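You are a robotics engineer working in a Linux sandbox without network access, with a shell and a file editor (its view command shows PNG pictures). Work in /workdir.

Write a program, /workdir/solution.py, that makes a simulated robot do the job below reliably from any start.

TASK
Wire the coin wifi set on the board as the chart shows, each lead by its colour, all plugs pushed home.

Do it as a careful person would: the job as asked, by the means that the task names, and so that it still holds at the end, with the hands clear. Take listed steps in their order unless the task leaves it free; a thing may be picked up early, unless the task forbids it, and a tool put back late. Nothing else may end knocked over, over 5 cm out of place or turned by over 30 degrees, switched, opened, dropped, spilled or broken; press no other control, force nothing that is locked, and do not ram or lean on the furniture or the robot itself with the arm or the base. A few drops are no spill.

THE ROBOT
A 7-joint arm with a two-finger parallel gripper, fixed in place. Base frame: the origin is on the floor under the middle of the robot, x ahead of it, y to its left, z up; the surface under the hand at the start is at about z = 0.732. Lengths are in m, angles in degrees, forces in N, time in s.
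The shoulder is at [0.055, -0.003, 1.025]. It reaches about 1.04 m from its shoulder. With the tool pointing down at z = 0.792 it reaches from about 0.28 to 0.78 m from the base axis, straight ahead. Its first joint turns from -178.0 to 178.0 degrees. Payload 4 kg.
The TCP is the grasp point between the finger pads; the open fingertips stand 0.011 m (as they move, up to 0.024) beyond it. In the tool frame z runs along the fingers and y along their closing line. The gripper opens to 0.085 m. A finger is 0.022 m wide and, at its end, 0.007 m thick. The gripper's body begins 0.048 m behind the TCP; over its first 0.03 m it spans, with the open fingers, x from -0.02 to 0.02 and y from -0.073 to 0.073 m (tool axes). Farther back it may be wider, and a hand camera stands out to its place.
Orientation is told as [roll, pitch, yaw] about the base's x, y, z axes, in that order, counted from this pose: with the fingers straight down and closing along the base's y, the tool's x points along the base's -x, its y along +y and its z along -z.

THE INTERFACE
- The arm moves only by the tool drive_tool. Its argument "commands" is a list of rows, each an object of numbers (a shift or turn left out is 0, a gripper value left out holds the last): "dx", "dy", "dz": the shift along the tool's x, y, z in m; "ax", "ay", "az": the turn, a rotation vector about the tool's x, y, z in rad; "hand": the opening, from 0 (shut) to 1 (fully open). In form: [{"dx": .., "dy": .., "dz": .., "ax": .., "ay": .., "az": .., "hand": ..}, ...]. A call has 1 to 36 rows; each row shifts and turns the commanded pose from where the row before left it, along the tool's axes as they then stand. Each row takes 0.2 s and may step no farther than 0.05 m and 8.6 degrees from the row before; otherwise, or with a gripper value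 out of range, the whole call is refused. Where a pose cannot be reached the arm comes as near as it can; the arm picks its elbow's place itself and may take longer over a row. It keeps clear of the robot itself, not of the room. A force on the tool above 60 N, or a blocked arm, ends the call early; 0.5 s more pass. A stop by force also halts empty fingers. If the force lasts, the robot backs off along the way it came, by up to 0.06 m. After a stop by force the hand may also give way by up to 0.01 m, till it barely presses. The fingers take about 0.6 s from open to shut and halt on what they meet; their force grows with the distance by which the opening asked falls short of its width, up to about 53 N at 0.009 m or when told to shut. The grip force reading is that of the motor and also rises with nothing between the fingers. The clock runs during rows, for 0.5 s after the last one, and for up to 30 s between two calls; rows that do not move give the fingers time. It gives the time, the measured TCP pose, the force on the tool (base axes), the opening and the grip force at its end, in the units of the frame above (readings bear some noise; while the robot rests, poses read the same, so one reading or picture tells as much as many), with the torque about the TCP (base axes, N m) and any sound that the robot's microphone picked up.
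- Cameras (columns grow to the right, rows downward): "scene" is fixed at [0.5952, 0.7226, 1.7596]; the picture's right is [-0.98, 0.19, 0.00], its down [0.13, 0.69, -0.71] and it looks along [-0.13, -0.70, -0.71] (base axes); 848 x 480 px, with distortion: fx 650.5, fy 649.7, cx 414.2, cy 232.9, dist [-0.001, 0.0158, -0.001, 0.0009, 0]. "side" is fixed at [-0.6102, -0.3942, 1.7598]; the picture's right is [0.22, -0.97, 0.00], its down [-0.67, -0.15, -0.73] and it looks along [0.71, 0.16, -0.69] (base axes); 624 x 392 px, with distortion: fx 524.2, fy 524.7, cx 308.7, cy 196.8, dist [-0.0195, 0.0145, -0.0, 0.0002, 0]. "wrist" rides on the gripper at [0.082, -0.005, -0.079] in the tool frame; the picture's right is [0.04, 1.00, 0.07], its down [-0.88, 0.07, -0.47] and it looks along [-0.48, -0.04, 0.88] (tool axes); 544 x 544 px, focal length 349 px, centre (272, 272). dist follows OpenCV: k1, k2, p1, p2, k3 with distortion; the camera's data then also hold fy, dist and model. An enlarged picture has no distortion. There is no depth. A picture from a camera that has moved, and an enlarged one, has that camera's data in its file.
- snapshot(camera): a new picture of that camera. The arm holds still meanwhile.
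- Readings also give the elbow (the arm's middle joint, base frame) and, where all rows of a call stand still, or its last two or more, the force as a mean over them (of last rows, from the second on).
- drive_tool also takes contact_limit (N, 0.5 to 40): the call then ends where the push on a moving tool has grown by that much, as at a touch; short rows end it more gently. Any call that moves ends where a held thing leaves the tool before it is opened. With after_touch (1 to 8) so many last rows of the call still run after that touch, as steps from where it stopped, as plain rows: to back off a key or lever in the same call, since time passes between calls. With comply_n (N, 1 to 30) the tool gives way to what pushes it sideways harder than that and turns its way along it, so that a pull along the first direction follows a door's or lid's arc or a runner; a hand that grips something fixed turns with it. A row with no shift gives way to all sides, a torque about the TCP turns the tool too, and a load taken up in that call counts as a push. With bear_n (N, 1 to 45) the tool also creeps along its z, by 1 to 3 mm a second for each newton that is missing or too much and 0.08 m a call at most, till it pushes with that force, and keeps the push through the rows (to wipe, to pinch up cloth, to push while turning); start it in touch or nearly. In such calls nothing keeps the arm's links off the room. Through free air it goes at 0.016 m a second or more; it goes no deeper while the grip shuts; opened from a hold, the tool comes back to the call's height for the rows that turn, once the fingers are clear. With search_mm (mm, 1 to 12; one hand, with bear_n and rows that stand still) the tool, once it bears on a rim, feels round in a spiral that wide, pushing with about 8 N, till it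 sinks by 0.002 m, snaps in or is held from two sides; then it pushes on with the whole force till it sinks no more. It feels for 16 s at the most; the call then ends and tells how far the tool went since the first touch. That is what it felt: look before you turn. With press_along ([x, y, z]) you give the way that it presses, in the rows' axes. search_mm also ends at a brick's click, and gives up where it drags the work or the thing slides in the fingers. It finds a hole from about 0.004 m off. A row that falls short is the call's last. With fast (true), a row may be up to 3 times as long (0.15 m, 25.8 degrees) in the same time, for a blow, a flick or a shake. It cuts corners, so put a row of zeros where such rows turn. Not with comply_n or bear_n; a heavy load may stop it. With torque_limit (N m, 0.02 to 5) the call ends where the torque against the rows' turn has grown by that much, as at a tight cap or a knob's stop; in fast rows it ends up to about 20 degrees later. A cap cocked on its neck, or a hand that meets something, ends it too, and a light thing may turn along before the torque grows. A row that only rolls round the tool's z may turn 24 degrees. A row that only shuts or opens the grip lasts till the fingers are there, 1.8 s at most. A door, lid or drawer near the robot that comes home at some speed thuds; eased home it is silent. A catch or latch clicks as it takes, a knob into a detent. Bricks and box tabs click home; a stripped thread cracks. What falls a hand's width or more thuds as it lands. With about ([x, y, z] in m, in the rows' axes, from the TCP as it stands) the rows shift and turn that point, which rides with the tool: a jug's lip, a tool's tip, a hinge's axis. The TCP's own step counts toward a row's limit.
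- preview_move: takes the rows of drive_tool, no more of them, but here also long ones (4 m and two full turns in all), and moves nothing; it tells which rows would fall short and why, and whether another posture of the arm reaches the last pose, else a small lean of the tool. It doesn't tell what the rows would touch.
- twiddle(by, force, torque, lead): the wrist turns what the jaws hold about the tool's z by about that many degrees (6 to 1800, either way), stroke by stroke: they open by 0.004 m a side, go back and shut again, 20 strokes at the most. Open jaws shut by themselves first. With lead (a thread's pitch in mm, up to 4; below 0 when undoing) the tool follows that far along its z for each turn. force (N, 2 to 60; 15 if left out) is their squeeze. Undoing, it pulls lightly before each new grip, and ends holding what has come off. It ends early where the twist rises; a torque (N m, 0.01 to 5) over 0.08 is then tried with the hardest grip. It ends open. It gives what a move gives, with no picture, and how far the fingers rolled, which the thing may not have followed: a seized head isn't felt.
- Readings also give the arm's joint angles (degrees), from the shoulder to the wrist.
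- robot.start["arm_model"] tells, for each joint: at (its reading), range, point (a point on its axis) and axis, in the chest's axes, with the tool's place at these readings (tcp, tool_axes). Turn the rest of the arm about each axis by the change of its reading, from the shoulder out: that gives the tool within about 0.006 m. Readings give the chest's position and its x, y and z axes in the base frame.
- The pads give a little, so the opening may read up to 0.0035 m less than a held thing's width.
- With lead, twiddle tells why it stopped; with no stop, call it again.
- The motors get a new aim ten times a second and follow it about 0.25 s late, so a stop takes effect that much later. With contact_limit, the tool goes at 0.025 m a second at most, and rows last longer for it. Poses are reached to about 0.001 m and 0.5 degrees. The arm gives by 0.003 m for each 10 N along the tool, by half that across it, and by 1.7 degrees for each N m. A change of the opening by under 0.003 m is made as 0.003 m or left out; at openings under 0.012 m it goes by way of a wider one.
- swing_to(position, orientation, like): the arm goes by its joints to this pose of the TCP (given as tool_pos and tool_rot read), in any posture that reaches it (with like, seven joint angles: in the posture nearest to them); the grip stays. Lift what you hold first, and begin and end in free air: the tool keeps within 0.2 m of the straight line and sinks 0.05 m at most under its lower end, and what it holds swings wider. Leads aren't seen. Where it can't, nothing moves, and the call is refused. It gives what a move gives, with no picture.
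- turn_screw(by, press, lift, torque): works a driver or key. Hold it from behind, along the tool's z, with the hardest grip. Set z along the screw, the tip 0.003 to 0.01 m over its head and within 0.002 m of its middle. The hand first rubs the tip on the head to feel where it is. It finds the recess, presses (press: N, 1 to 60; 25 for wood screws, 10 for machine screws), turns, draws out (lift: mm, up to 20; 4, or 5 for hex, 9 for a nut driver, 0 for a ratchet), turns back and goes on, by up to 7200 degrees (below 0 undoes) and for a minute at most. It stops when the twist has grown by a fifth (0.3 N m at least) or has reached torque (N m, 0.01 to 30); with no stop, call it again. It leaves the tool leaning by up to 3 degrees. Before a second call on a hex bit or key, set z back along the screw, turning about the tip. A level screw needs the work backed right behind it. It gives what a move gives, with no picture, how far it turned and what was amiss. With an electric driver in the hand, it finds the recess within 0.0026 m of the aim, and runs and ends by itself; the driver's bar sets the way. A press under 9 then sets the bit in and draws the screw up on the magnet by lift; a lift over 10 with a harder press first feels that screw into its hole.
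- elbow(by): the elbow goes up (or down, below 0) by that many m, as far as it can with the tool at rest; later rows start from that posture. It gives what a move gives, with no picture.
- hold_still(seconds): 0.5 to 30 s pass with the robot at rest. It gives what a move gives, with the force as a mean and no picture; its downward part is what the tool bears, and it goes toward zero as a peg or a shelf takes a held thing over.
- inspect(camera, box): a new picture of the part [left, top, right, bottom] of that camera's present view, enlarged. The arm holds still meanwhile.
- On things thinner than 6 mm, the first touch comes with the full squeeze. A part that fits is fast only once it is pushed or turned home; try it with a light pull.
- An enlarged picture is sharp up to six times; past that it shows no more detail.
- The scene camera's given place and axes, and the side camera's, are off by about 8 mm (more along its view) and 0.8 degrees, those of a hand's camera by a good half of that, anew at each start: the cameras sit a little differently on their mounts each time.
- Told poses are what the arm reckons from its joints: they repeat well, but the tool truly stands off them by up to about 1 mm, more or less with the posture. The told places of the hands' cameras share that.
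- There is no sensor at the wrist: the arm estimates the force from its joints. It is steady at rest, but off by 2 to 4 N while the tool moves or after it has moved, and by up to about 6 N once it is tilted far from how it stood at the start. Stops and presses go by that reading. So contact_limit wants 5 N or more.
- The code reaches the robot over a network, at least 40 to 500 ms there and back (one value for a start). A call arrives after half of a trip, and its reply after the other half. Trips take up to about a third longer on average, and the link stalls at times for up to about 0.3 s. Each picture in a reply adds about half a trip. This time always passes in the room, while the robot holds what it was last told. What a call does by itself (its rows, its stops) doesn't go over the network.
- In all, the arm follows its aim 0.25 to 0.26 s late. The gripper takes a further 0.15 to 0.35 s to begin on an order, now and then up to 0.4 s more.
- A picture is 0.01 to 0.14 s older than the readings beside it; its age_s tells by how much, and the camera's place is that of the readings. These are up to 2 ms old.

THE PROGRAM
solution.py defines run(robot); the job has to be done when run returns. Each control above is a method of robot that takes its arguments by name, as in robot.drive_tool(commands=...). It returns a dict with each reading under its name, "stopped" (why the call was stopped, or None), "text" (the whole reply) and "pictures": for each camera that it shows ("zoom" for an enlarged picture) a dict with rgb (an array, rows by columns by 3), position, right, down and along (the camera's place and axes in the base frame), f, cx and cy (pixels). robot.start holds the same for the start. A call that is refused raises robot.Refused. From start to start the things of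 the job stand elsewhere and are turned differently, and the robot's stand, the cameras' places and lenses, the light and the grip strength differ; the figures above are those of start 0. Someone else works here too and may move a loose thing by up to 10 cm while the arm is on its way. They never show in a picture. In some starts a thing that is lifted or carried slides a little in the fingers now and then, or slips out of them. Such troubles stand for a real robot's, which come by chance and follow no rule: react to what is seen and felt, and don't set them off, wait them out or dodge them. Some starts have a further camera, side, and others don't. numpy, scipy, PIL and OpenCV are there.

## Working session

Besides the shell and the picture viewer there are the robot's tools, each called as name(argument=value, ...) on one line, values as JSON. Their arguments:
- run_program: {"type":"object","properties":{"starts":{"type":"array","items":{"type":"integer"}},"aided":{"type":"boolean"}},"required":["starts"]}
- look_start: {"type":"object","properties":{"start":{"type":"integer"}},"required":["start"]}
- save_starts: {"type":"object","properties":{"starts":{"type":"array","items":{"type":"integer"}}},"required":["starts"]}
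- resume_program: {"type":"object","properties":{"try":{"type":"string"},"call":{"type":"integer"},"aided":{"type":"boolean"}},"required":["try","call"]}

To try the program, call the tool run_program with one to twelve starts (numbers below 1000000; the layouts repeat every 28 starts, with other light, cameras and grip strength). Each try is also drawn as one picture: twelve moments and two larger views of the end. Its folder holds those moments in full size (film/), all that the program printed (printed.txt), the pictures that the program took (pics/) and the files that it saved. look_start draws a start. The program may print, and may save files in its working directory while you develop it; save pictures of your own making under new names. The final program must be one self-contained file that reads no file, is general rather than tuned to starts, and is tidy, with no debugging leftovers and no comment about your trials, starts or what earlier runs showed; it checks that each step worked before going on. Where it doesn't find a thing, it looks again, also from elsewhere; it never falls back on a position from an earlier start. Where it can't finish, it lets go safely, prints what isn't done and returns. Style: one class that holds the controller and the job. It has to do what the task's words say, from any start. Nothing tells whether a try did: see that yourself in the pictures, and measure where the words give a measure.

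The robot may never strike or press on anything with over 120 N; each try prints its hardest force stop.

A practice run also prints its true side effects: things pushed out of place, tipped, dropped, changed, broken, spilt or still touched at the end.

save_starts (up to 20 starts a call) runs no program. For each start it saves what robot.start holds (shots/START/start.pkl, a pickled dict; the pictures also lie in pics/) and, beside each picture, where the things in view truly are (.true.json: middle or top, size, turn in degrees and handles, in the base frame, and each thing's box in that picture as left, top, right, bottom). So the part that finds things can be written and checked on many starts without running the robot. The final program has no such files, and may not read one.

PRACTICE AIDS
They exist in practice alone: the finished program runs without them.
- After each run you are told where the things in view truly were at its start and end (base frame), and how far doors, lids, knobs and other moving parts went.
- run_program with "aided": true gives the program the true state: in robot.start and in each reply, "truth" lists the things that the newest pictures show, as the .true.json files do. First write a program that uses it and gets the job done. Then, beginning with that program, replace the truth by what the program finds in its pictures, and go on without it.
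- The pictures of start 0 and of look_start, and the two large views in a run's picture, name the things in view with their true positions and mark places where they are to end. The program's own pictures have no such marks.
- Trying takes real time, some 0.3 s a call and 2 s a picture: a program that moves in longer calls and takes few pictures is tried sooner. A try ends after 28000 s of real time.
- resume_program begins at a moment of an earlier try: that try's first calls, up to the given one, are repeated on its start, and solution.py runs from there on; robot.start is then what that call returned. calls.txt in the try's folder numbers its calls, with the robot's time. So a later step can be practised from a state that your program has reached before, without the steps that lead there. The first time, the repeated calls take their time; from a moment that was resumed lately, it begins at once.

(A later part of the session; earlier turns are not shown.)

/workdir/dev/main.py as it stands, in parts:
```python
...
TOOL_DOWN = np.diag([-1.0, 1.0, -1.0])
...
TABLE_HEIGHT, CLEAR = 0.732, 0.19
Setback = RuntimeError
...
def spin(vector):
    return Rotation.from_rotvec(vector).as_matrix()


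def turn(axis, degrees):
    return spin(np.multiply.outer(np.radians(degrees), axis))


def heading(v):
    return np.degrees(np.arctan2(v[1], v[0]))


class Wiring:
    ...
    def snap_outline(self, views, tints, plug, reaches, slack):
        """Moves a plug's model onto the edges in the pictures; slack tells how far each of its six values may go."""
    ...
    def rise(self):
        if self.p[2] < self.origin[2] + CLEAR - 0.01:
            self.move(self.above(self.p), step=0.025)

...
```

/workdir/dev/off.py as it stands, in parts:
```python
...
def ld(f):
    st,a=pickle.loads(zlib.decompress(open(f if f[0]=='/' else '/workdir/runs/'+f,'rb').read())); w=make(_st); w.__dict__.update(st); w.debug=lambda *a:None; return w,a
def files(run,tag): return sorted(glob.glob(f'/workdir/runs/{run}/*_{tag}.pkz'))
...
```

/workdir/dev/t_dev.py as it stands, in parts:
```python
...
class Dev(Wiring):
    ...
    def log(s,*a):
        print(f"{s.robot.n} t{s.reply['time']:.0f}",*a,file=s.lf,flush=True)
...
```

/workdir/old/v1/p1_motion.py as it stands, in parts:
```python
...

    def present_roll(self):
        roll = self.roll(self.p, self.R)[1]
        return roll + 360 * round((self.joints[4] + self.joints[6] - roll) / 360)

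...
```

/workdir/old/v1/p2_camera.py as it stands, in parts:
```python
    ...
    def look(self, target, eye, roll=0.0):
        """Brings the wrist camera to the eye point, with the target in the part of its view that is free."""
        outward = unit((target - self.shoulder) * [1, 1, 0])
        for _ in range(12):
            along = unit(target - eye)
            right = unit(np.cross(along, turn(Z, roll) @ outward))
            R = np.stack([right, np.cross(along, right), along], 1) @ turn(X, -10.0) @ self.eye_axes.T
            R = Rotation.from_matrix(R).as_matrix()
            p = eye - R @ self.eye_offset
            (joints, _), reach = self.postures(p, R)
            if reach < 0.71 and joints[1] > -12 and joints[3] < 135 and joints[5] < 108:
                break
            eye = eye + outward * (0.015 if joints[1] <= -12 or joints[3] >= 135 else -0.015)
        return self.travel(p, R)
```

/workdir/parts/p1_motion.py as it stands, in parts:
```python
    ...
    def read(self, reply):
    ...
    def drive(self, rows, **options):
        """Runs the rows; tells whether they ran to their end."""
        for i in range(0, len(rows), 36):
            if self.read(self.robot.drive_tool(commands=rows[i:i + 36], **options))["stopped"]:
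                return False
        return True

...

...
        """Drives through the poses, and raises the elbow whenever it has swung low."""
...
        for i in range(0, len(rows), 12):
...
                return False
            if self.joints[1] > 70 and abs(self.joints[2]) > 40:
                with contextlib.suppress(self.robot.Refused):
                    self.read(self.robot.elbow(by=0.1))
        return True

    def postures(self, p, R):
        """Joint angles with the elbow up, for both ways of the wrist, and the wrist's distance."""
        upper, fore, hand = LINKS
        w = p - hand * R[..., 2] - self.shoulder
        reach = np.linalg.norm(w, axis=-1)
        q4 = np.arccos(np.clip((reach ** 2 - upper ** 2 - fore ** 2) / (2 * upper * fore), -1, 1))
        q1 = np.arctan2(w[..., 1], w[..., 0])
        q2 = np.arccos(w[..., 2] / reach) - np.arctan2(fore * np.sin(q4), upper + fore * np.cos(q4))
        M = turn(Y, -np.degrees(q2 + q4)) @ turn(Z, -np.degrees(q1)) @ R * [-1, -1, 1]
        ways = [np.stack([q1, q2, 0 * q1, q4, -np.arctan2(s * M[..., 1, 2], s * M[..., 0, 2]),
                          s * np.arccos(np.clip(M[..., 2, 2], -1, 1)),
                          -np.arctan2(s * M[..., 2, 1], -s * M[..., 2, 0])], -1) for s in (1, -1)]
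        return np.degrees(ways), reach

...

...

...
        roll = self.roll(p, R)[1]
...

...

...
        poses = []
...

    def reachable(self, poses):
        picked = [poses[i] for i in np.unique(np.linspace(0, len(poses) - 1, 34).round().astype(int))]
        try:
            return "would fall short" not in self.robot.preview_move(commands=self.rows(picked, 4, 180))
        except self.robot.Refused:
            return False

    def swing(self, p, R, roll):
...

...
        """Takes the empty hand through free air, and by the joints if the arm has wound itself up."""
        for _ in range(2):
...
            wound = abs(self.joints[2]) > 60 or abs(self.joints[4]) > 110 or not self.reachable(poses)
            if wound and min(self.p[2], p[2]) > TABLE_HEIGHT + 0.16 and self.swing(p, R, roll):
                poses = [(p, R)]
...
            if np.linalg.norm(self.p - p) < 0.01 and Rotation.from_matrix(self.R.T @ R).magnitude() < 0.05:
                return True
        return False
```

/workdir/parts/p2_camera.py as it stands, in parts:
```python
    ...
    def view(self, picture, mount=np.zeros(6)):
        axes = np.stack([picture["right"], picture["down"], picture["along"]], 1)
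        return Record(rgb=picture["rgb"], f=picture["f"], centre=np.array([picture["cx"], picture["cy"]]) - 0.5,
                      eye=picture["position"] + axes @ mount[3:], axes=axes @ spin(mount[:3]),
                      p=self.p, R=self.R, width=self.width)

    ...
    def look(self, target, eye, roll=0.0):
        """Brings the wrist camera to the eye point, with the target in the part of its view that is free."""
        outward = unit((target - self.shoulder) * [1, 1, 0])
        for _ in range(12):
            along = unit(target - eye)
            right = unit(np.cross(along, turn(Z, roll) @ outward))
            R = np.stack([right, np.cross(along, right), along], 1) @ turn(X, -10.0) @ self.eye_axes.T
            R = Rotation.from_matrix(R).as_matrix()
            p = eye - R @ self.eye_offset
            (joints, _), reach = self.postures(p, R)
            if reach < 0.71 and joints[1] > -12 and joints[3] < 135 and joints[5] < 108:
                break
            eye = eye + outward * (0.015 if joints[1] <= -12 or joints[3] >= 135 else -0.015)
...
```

View /workdir/pics/a.png

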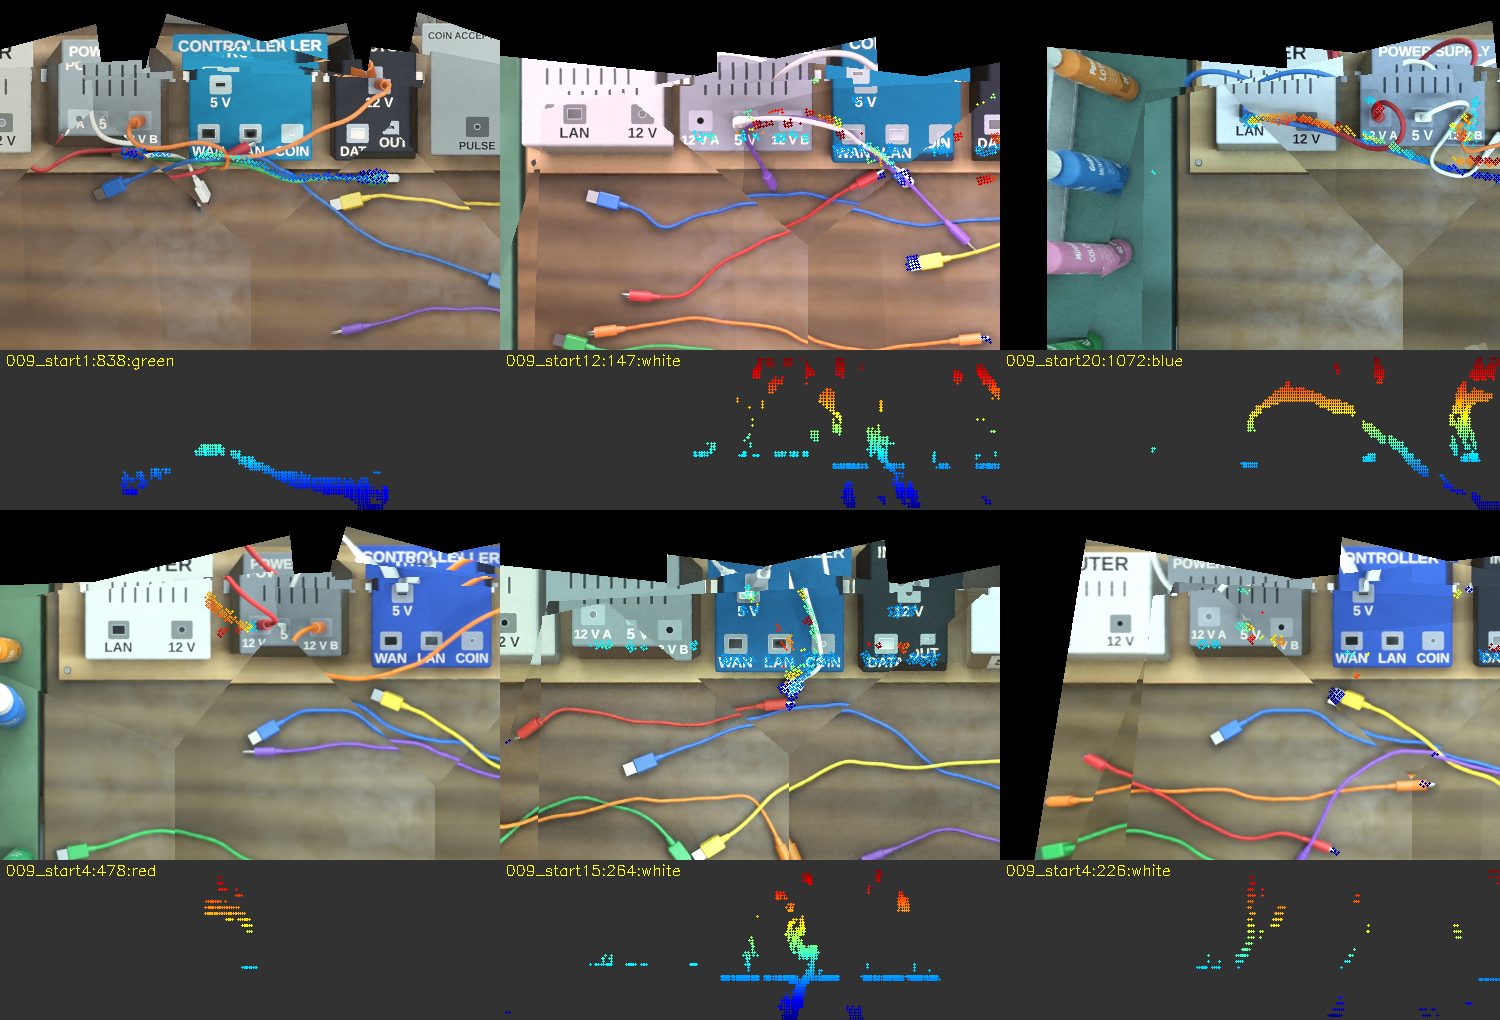

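```bash
cd /workdir; mkdir -p old; cp -r parts old/v1; cp dev/t_dev.py old/v1/
python3 - <<'E'
import re
f='/workdir/parts/p1_motion.py'; s=open(f).read()
a=s.index('    def follow('); b=s.index('    def postures(')
s=s[:a]+'''    def follow(self, poses, **options):
        """Drives through the poses, and raises the elbow whenever it has swung low."""
        rows = self.rows(poses)
        for i in range(0, len(rows), 12):
            if not self.drive(rows[i:i + 12] + [{}, {}] * (i + 12 >= len(rows)), **options):
                return False
            if self.joints[1] > 70 and abs(self.joints[2]) > 40:
                with contextlib.suppress(self.robot.Refused):
                    self.read(self.robot.elbow(by=0.1))
        return True

'''+s[b:]
a=s.index('    def present_roll('); b=s.index('    def reachable(')
s=s[:a]+'''    def upright(self, R, share=1.0):
        return spin(-share * self.roll(self.p, R)[0]) @ R

    def stop(self, p, R, near=0.0):
        """A pose with its roll, counted so that it lies near the given one."""
        roll = self.roll(p, R)[1]
        return p, R, roll + 360 * round((near - roll) / 360)

    def here(self):
        return self.stop(self.p, self.R, self.joints[4] + self.joints[6])

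    def route(self, stops, step=0.04, angle=7.5):
        """Poses through the stops, between which lean and roll change evenly."""
        marks = [np.r_[p, self.roll(p, R)[0], np.radians(roll + heading(p - self.shoulder) + 180)] for p, R, roll in stops]
        poses = []
        for a, b in zip(marks, marks[1:]):
            count = int(max(np.linalg.norm(b[:3] - a[:3]) / step, np.degrees(np.linalg.norm(b[3:] - a[3:])) / angle)) + 1
            poses += [(m[:3], spin(m[3:6]) @ spin(m[6] * Z) @ TOOL_DOWN) for m in np.linspace(a, b, count + 1)[1:]]
        return poses

'''+s[b:]
a=s.index('    def travel(')
s=s[:a]+'''    def travel(self, p, R, roll):
        """Takes the empty hand through free air, and by the joints if the arm has wound itself up."""
        for _ in range(2):
            poses = self.route([self.here(), (p, R, roll)])
            wound = abs(self.joints[2]) > 60 or abs(self.joints[4]) > 110 or not self.reachable(poses)
            if wound and min(self.p[2], p[2]) > TABLE_HEIGHT + 0.16 and self.swing(p, R, roll):
                poses = [(p, R)]
            if not self.follow(poses):
                raise Setback("the arm was stopped on its way")
            if np.linalg.norm(self.p - p) < 0.01 and Rotation.from_matrix(self.R.T @ R).magnitude() < 0.05:
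                return True
        return False
'''
open(f,'w').write(s)
f='/workdir/parts/p2_camera.py'; s=open(f).read()
s=s.replace("return self.travel(p, R)","return self.travel(*self.stop(p, R))"); open(f,'w').write(s)
E
grep -h "STOP" runs/00[89]*/log.txt | grep -v "it sank" | sed -E 's/^[^S]*STOP //; s/\[.*//; s/[0-9]+/N/g' | sort | uniq -c; grep -hc swing runs/009*/calls.txt; grep -h -A1 -B3 "STOP swing" runs/009_start0/log.txt | cut -c1-220
cat > dev/o_hand.py <<'E'
from off import *
import re
num=r'-?\d+\.?\d*'
def fitted(w,view,held):
    tint=[w.tint(view,held.colour)]; closing=abs(held.axes[1]); fits=[]
    pivot=held.middle-0.006*held.axes[:,0]
    for a in (0,-8,8,-16,16,-26,26):
        T=turn(Y,a); mid=pivot+T@(held.middle-pivot)
        plug=Record(colour=held.colour,kind=held.kind,middle=view.p+view.R@mid,axes=view.R@T@held.axes)
        p=w.snap_outline([view],tint,plug,(2.5,1.5,0.8,0.8),np.r_[1,1,1,0.002+0.1*closing]); p.a=a; fits.append(p)
    return fits
for r in sorted(glob.glob('/workdir/runs/'+sys.argv[1])):
    L={int(l.split()[0]):l for l in open(r+'/log.txt') if ' hand ' in l}
    for f in files(r.split('/')[-1],'hand'):
        n=int(f.split('/')[-1][:4]); w,(v,p0,h)=ld(f); F=fitted(w,v,h); p=max(F,key=lambda p:p.fit-0.004*abs(p.a))
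        rot=np.degrees(Rotation.from_matrix(v.R.T@p.axes@h.axes.T).as_rotvec())[1]
        d=((p.middle+0.021*p.axis-v.p)@v.R-h.middle-0.021*h.axes[:,0])@h.axes*1000
        t=[float(x) for x in re.findall(num,L[n].split('TRUE')[1])][:5] if 'TRUE' in L[n] else None
        if abs(rot)>2.5 or abs(d).max()>1.1 or (t and abs(t[4])>3) or p.fit<0.25: print(r[-3:],n,h.colour[:2],'B' if h.axes[0,0]<0 else 'A','%.2f %.2f rot %.0f'%(F[0].fit,p.fit,rot),d.round(1),t and (t[0],t[2],t[4]))
E
python3 dev/o_hand.py '009*'
```

```text
      3 drive_tool stopped in row N: the arm was blocked; the commanded pose is now the measured one 
     11 drive_tool stopped in row N: the force on the tool passed its limit at N N (the readings are from after the stop); the commanded pose is now the measured one 
      6 drive_tool stopped in row N: the held thing left the tool; the commanded pose is now the measured one 
      1 swing_to the force on the tool passed its limit at N N (the readings are from after the stop); the commanded pose is now the measured one 
16
13
18
16
16
11
7
19
1222 t1849 heard drive_tool snap
1222 t1852 search depth 12.8 [0.6 0.5 1.4] [ -0.2  -1.  -17.4] {'mean force': [-3.34, 1.09, 9.93], "joints allow a turn about the tool's z of": [350.0, -250.0], 'the tool went since the first touch': [-0.0014, 0.0011, -0
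1226 t1860 SEATED aerial LAN
1228 t1860 STOP swing_to the force on the tool passed its limit at 70 N (the readings are from after the stop); the commanded pose is now the measured one [-23.0, 39.1, -9.5, 87.4, 34.2, 60.5, -31.6]
1263 t1921 END 14 wall 2648 cpu 87 MB 288
rt0 210 wh B 0.18 0.34 rot 24 [ -2.6 -11.7  -0.9] (-4.3, 0.7, -2.6)
rt0 214 wh B 0.15 0.15 rot -0 [-0.   0.  -0.3] (-4.3, 0.7, -4.7)
rt0 431 re B 0.64 0.67 rot 6 [-0.1 -0.1 -3.3] (-0.3, -0.7, -0.8)
rt0 511 gr B 0.43 0.52 rot 12 [-0.8  0.1 -6.7] None
rt0 820 pu B 0.64 0.69 rot 7 [-0.3  0.  -3.8] None
rt0 823 pu B 0.51 0.74 rot 7 [-0.2  0.3 -3.7] None
rt0 1127 bl B 0.52 0.71 rot 9 [-0.3 -0.  -4.7] (0.2, 0.3, 0.2)
rt0 1213 ye B 0.67 0.67 rot -2 [0.2 0.1 1.1] (0.6, -0.1, 0.6)
rt0 1217 ye B 0.54 0.54 rot -2 [0.2 0.2 1.2] (1.1, -0.8, -0.5)
rt1 106 wh A 0.55 0.59 rot 8 [-0.1 -0.3 -3.8] (0.7, -1.1, -0.3)
rt1 226 wh B 0.17 0.26 rot 7 [-0.2 -3.5  0. ] (-0.9, 0.6, -1.7)
rt1 628 re B 0.62 0.68 rot 7 [-0.3 -0.3 -4.2] (1.2, -0.2, 0.3)
rt1 730 re B 0.55 0.60 rot 6 [-0.2 -0.2 -3.4] (0.8, 0.4, -1.2)
rt1 734 re B 0.56 0.65 rot 7 [-0.3 -0.5 -3.7] (0.9, 0.0, -1.8)
rt1 1139 pu B 0.46 0.60 rot 6 [-0.2  0.  -3.1] None
rt1 1143 pu B 0.42 0.49 rot 5 [-0.  -0.1 -2.5] None
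rt1 1259 pu B 0.42 0.48 rot -6 [-0.1 -0.3  2.3] None
rt1 1883 re B 0.43 0.43 rot -3 [ 0.1 -0.2  1.3] (0.2, -0.4, 0.7)
rt1 1887 re B 0.36 0.52 rot -27 [-2.5 -0.4 12.9] (1.8, -3.9, -19.4)
rt1 1996 re B 0.41 0.53 rot -18 [-1.2 -0.2  8.5] (0.8, -2.1, -18.9)
t12 101 wh B 0.40 0.45 rot -6 [-0.1 -0.1  3.5] (-1.1, -0.8, -4.0)
t12 105 wh B 0.20 0.24 rot -7 [-0.1  0.2  3.6] (-2.4, -0.8, -4.9)
t12 275 or B 0.57 0.57 rot 1 [-0.2  0.5 -1.2] (-1.7, -0.4, -0.2)
t12 535 re B 0.61 0.74 rot 11 [-0.8 -0.1 -6.4] (1.2, -0.1, -0.3)
t12 584 gr B 0.67 0.67 rot -0 [-0.3  0.1 -1.1] None
t12 935 ye B 0.71 0.71 rot 3 [ 0.   0.3 -1.3] (-0.3, -0.9, -0.4)
t12 1470 gr A 0.56 0.65 rot 9 [-0.7 -0.6 -4. ] None
t12 1473 gr A 0.36 0.44 rot 16 [-1.6 -0.  -7.4] None
t12 1522 bl A 0.74 0.78 rot -8 [-0.3  0.1  3.6] (0.4, 1.1, -0.5)
t12 1526 bl A 0.38 0.47 rot 16 [-0.8  0.1 -7.4] (0.7, -0.5, 0.1)
t15 361 or B 0.37 0.47 rot -6 [-0.2  1.   3.1] (0.4, 0.3, 0.9)
t15 478 re B 0.33 0.46 rot 15 [-1.   0.4 -7.4] (1.0, 3.0, -9.5)
t15 614 re B 0.65 0.76 rot 11 [-0.8  0.4 -6.3] (0.3, 1.0, -0.4)
t15 942 pu B 0.36 0.42 rot 7 [-0.3  0.3 -4. ] None
t15 1026 ye B 0.58 0.58 rot -4 [-0.1  0.4  1.7] (-0.4, 1.2, -3.9)
t15 1110 ye B 0.52 0.58 rot 5 [ 0.   0.7 -2.3] (0.1, 1.3, -2.0)
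t20 112 wh B 0.18 0.18 rot 0 [ 0.1 -0.1 -0.1] (-0.2, -0.8, -3.8)
t20 209 wh B 0.19 0.19 rot -0 [-0.  -0.1  0.1] (-0.0, 1.4, -3.5)
rt3 147 wh B 0.32 0.54 rot 8 [-0.2  0.1 -3.8] (-0.2, -0.0, 0.4)
rt3 150 wh B 0.21 0.35 rot 8 [-0.2  0.1 -3.8] (-0.2, -0.4, -0.9)
rt3 579 pu B 0.42 0.42 rot 2 [-0.  -0.  -1.1] None
rt3 791 bl B 0.60 0.60 rot 3 [-0.1  0.8 -1.6] (-1.7, 0.4, 1.1)
rt4 150 wh B 0.20 0.20 rot -0 [-0.   0.3 -0.1] (0.7, 0.4, -0.8)
rt4 315 or B 0.23 0.23 rot -1 [ 0.1 -0.2  0.5] (0.9, -0.7, 0.5)
rt4 1050 ye B 0.48 0.54 rot 7 [-0.2  0.2 -3.7] (0.3, 0.3, -0.8)
rt4 1400 re B 0.42 0.57 rot 7 [-0.2  0.4 -3.5] (1.6, -0.3, 0.1)
rt5 907 pu B 0.25 0.25 rot -1 [-0.  -0.3  0.2] None
rt5 912 pu B 0.20 0.20 rot -2 [-0.   0.   0.6] None
rt5 1065 ye B 0.64 0.64 rot -3 [0.2 0.1 1.4] (-0.4, 0.0, -0.1)
rt5 1117 ye B 0.65 0.65 rot 3 [ 0.1  0.1 -1.1] (-0.2, 0.3, 0.6)
```

```bash
cd /workdir && ls . parts dev && cat parts/p0_head.py parts/p1_motion.py parts/p2_camera.py
```

```text
.:
__pycache__
b.sh
dev
lg
old
parts
pics
runs
shots
solution.py
start0

dev:
ba0.py
base.py
boards.pkl
boards.py
d1.pkl
d12.pkl
d15.pkl
d2.pkl
d20.pkl
e1.py
e2.py
e3.py
e3lib.py
e4.py
grip.py
he0.npy
main.py
mont.py
o_cal.py
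o_cl.py
o_fit.py
o_hand.py
o_hov.py
o_hue.py
o_ini.py
o_mask.py
o_obs.py
o_plan.py
o_roll.py
o_slip.py
o_spot.py
o_sv.py
o_tr.py
off.py
ortho0.py
ortho1.py
t_collect.py
t_dev.py

parts:
p0_head.py
p1_motion.py
p2_camera.py
p3_board.py
p4_leads.py
p5_plan.py
p6_job.py
"""Wires the coin wifi set: seven leads, fourteen plugs, each pushed home in its socket."""
import contextlib
import itertools
from types import SimpleNamespace as Record

import cv2
import numpy as np
from scipy.optimize import least_squares, minimize
from scipy.spatial import cKDTree
from scipy.spatial.transform import Rotation

MM = 1e-3
X, Y, Z = np.eye(3)
TOOL_DOWN = np.diag([-1.0, 1.0, -1.0])

# The board's frame: x from the router to the aerial, y away from the robot, z up from the table.
# Devices (mm): middle along x, width, depth, height of the top.
DEVICES = {
    "router": (-284.7, 126.0, 101.5, 42.5),
    "supply": (-142.0, 121.0, 91.5, 52.0),
    "controller": (0.0, 121.0, 116.0, 39.7),
    "injector": (123.0, 86.5, 116.0, 39.7),
    "coin": (232.1, 86.5, 111.0, 61.5),
    "aerial": (337.9, 76.5, 120.5, 46.0),
}
# Sockets (mm from the middle of their device) and the kind of plug that each takes.
SOCKETS = {
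    "router LAN": (-29.6, -22.0, "rj45"),
    "router 12V": (34.4, -22.0, "barrel"),
    "supply 12VA": (-41.4, -18.0, "barrel"),
    "supply 5V": (0.0, -18.0, "usb-a"),
    "supply 12VB": (41.4, -18.0, "barrel"),
    "controller WAN": (-41.4, -31.7, "rj45"),
    "controller LAN": (0.0, -31.7, "rj45"),
    "controller COIN": (41.4, -31.7, "jack"),
    "controller 5V": (-29.6, 16.6, "usb-c"),
    "injector DATA": (-21.7, -31.7, "rj45"),
    "injector OUT": (21.7, -31.7, "rj45"),
    "injector 12V": (0.0, 16.6, "barrel"),
    "coin PULSE": (0.0, -29.6, "jack"),
    "aerial LAN": (0.0, -33.6, "rj45"),
}
# The chart: the two sockets of each lead.
CHART = {
    "white": ("supply 5V", "controller 5V"),
    "orange": ("supply 12VB", "injector 12V"),
    "red": ("supply 12VA", "router 12V"),
    "green": ("controller LAN", "injector DATA"),
    "purple": ("controller COIN", "coin PULSE"),
    "yellow": ("injector OUT", "aerial LAN"),
    "blue": ("controller WAN", "router LAN"),
}
LENGTHS = {"white": 0.222, "orange": 0.33, "red": 0.222, "green": 0.222, "purple": 0.31, "yellow": 0.31, "blue": 0.407}
# Colours of the leads: range of hue, and the mix of red, green and blue in which each stands out.
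HUES = {
    "white": (0, 360, (0, 0, 1)),
    "orange": (12, 39, (1, 0, -1)),
    "red": (-30, 12, (1, -1, 0)),
    "green": (85, 175, (-1, 1, 0)),
    "purple": (245, 315, (0, -1, 1)),
    "yellow": (39, 80, (0, 1, -1)),
    "blue": (185, 245, (-1, 0, 1)),
}
# Plugs (mm): width, thickness and edge radius of the body, then width, thickness and length of the tip.
PLUGS = {
    "rj45": (15.0, 12.0, 2.0, 11.8, 8.2, 12.3),
    "barrel": (11.0, 11.0, 5.5, 5.5, 5.5, 9.5),
    "jack": (10.0, 10.0, 5.0, 3.5, 3.5, 13.5),
    "usb-a": (15.7, 8.7, 2.0, 12.0, 4.5, 8.5),
    "usb-c": (12.2, 7.8, 2.0, 8.3, 2.5, 6.2),
}
ROUND = ("barrel", "jack")
BODY, BOOT, CABLE = 22.5 * MM, 9 * MM, 3.8 * MM
BEZEL = (22.0, 19.0)
LINKS = (0.4208, 0.3143, 0.3095)
TABLE_HEIGHT, CLEAR = 0.732, 0.19
Setback = RuntimeError


def unit(v):
    v = np.asarray(v, float)
    return v / np.maximum(np.linalg.norm(v, axis=-1, keepdims=True), 1e-12)


def spin(vector):
    return Rotation.from_rotvec(vector).as_matrix()


def turn(axis, degrees):
    return spin(np.multiply.outer(np.radians(degrees), axis))


def heading(v):
    return np.degrees(np.arctan2(v[1], v[0]))


class Wiring:
    """The controller and the job."""

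    def __init__(self, robot):
        self.robot = robot
        model = robot.start["arm_model"]
        self.shoulder = np.array(robot.start["chest position"]) + np.array(model["point"][0]) * [1, 1, 0]
        self.mount, self.sounds = np.zeros(6), ""
        self.read(robot.start)
        wrist = self.view(robot.start["pictures"]["wrist"])
        self.eye_offset = self.R.T @ (wrist.eye - self.p)
        self.eye_axes = self.R.T @ wrist.axes
        self.focal, self.frame_size = wrist.f, len(wrist.rgb)
        self.shapes = {kind: self.plug_parts(kind) for kind in PLUGS}
        self.seated, self.extents, self.failed = set(), {}, []

    # ------------------------------------------------------------------ moving

    def read(self, reply):
        self.reply = reply
        self.p = np.array(reply["tool_pos"])
        self.R = Rotation.from_euler("xyz", reply["tool_rot"], degrees=True).as_matrix() @ TOOL_DOWN
        self.joints = np.array(reply["joint angles"])
        self.force = np.array(reply["wrist_force"])
        self.width = reply["gripper_width"]
        self.sounds += reply.get("heard") or ""
        return reply

    def rows(self, poses, step=0.048, angle=8.5):
        """Rows that lead from the present pose through the given ones."""
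        rows, p0, R0 = [], self.p, self.R
        for p, R in poses:
            w = Rotation.from_matrix(R0.T @ R).as_rotvec()
            count = int(max(np.linalg.norm(p - p0) / step, np.degrees(np.linalg.norm(w)) / angle)) + 1
            for i in range(count):
                shift = (R0 @ spin(w * i / count)).T @ (p - p0)
                rows.append(dict(zip(("dx", "dy", "dz", "ax", "ay", "az"), (np.r_[shift, w] / count).tolist())))
            p0, R0 = p, R
        return rows

    def drive(self, rows, **options):
        """Runs the rows; tells whether they ran to their end."""
        for i in range(0, len(rows), 36):
            if self.read(self.robot.drive_tool(commands=rows[i:i + 36], **options))["stopped"]:
                return False
        return True

    def move(self, p, R=None, settle=0, step=0.045, **options):
        return self.drive(self.rows([(p, self.R if R is None else R)], step) + [{}] * settle, **options)

    def follow(self, poses, **options):
        """Drives through the poses, and raises the elbow whenever it has swung low."""
        rows = self.rows(poses)
        for i in range(0, len(rows), 12):
            if not self.drive(rows[i:i + 12] + [{}, {}] * (i + 12 >= len(rows)), **options):
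                return False
            if self.joints[1] > 70 and abs(self.joints[2]) > 40:
                with contextlib.suppress(self.robot.Refused):
                    self.read(self.robot.elbow(by=0.1))
        return True

    def postures(self, p, R):
        """Joint angles with the elbow up, for both ways of the wrist, and the wrist's distance."""
        upper, fore, hand = LINKS
        w = p - hand * R[..., 2] - self.shoulder
        reach = np.linalg.norm(w, axis=-1)
        q4 = np.arccos(np.clip((reach ** 2 - upper ** 2 - fore ** 2) / (2 * upper * fore), -1, 1))
        q1 = np.arctan2(w[..., 1], w[..., 0])
        q2 = np.arccos(w[..., 2] / reach) - np.arctan2(fore * np.sin(q4), upper + fore * np.cos(q4))
        M = turn(Y, -np.degrees(q2 + q4)) @ turn(Z, -np.degrees(q1)) @ R * [-1, -1, 1]
        ways = [np.stack([q1, q2, 0 * q1, q4, -np.arctan2(s * M[..., 1, 2], s * M[..., 0, 2]),
                          s * np.arccos(np.clip(M[..., 2, 2], -1, 1)),
                          -np.arctan2(s * M[..., 2, 1], -s * M[..., 2, 0])], -1) for s in (1, -1)]
        return np.degrees(ways), reach

    def align(self, p, R):
        for _ in range(4):
            self.move(p, R, settle=1)
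            if np.linalg.norm(self.p - p) < 0.45 * MM:
                break
        return np.linalg.norm(self.p - p) < 2 * MM and Rotation.from_matrix(self.R.T @ R).magnitude() < 0.03

    def grip(self, opening):
        self.drive([dict(hand=min(1.0, opening / 0.085)), {}, {}])

    def roll(self, p, R):
        """The tool's lean from straight down, and its roll: zero with the camera turned away from the base."""
        lean = unit(np.cross(R[:, 2], Z)) * np.arccos(np.clip(-R[2, 2], -1, 1))
        outward = spin(-lean) @ R[:, 0]
        return lean, (heading(outward) - heading(p - self.shoulder) + 180) % 360 - 180

    def upright(self, R, share=1.0):
        return spin(-share * self.roll(self.p, R)[0]) @ R

    def stop(self, p, R, near=0.0):
        """A pose with its roll, counted so that it lies near the given one."""
        roll = self.roll(p, R)[1]
        return p, R, roll + 360 * round((near - roll) / 360)

    def here(self):
        return self.stop(self.p, self.R, self.joints[4] + self.joints[6])

    def route(self, stops, step=0.04, angle=7.5):
        """Poses through the stops, between which lean and roll change evenly."""
        marks = [np.r_[p, self.roll(p, R)[0], np.radians(roll + heading(p - self.shoulder) + 180)] for p, R, roll in stops]
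        poses = []
        for a, b in zip(marks, marks[1:]):
            count = int(max(np.linalg.norm(b[:3] - a[:3]) / step, np.degrees(np.linalg.norm(b[3:] - a[3:])) / angle)) + 1
            poses += [(m[:3], spin(m[3:6]) @ spin(m[6] * Z) @ TOOL_DOWN) for m in np.linspace(a, b, count + 1)[1:]]
        return poses

    def reachable(self, poses):
        picked = [poses[i] for i in np.unique(np.linspace(0, len(poses) - 1, 34).round().astype(int))]
        try:
            return "would fall short" not in self.robot.preview_move(commands=self.rows(picked, 4, 180))
        except self.robot.Refused:
            return False

    def swing(self, p, R, roll):
        like = min(self.postures(p, R)[0], key=lambda q: abs(q[4]) + abs(q[4] + q[6] - roll))
        angles = Rotation.from_matrix(R @ TOOL_DOWN).as_euler("xyz", degrees=True)
        try:
            self.read(self.robot.swing_to(position=p.tolist(), orientation=angles.tolist(), like=like.tolist()))
        except self.robot.Refused:
            return False
        return True

    def travel(self, p, R, roll):
        """Takes the empty hand through free air, and by the joints if the arm has wound itself up."""
        for _ in range(2):
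            poses = self.route([self.here(), (p, R, roll)])
            wound = abs(self.joints[2]) > 60 or abs(self.joints[4]) > 110 or not self.reachable(poses)
            if wound and min(self.p[2], p[2]) > TABLE_HEIGHT + 0.16 and self.swing(p, R, roll):
                poses = [(p, R)]
            if not self.follow(poses):
                raise Setback("the arm was stopped on its way")
            if np.linalg.norm(self.p - p) < 0.01 and Rotation.from_matrix(self.R.T @ R).magnitude() < 0.05:
                return True
        return False

    # ------------------------------------------------------------------ seeing

    def view(self, picture, mount=np.zeros(6)):
        axes = np.stack([picture["right"], picture["down"], picture["along"]], 1)
        return Record(rgb=picture["rgb"], f=picture["f"], centre=np.array([picture["cx"], picture["cy"]]) - 0.5,
                      eye=picture["position"] + axes @ mount[3:], axes=axes @ spin(mount[:3]),
                      p=self.p, R=self.R, width=self.width)

    @staticmethod
    def project(view, points):
        d = (points - view.eye) @ view.axes
        return view.centre + view.f * d[..., :2] / np.maximum(d[..., 2:], 1e-6)

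    @staticmethod
    def rays(view, pixels):
        d = (np.asarray(pixels, float) - view.centre) / view.f
        return unit(d @ view.axes[:, :2].T + view.axes[:, 2])

    @staticmethod
    def sample(image, pixels):
        """Values of the image at these pixels, and which of them lie inside it."""
        flat = pixels.reshape(-1, 2).astype(np.float32)
        padded = np.resize(flat, (len(flat) // 1024 + 1, min(1024, len(flat)), 2))
        values = cv2.remap(image, padded, None, cv2.INTER_LINEAR).reshape(-1, *image.shape[2:])[:len(flat)]
        inside = ((pixels >= 0) & (pixels <= np.array(image.shape[1::-1]) - 1)).all(-1)
        return values.reshape(pixels.shape[:-1] + image.shape[2:]), inside

    def picture(self, target=None, span=None):
        """A wrist picture: the whole view, or enlarged to so many metres round the target."""
        if target is None:
            return self.view(self.robot.snapshot(camera="wrist")["pictures"]["wrist"], self.mount)
        size = self.frame_size
        d = (target - self.p - self.R @ self.eye_offset) @ (self.R @ self.eye_axes)
        half = int(np.clip(self.focal * span / d[2], size / 6, size) / 2)
        u, v = np.clip(size / 2 + self.focal * d[:2] / d[2], half, size - half).astype(int).tolist()
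        reply = self.robot.inspect(camera="wrist", box=[u - half, v - half, u + half, v + half])
        return self.view(reply["pictures"]["zoom"], self.mount)

    def look(self, target, eye, roll=0.0):
        """Brings the wrist camera to the eye point, with the target in the part of its view that is free."""
        outward = unit((target - self.shoulder) * [1, 1, 0])
        for _ in range(12):
            along = unit(target - eye)
            right = unit(np.cross(along, turn(Z, roll) @ outward))
            R = np.stack([right, np.cross(along, right), along], 1) @ turn(X, -10.0) @ self.eye_axes.T
            R = Rotation.from_matrix(R).as_matrix()
            p = eye - R @ self.eye_offset
            (joints, _), reach = self.postures(p, R)
            if reach < 0.71 and joints[1] > -12 and joints[3] < 135 and joints[5] < 108:
                break
            eye = eye + outward * (0.015 if joints[1] <= -12 or joints[3] >= 135 else -0.015)
        return self.travel(*self.stop(p, R))
```

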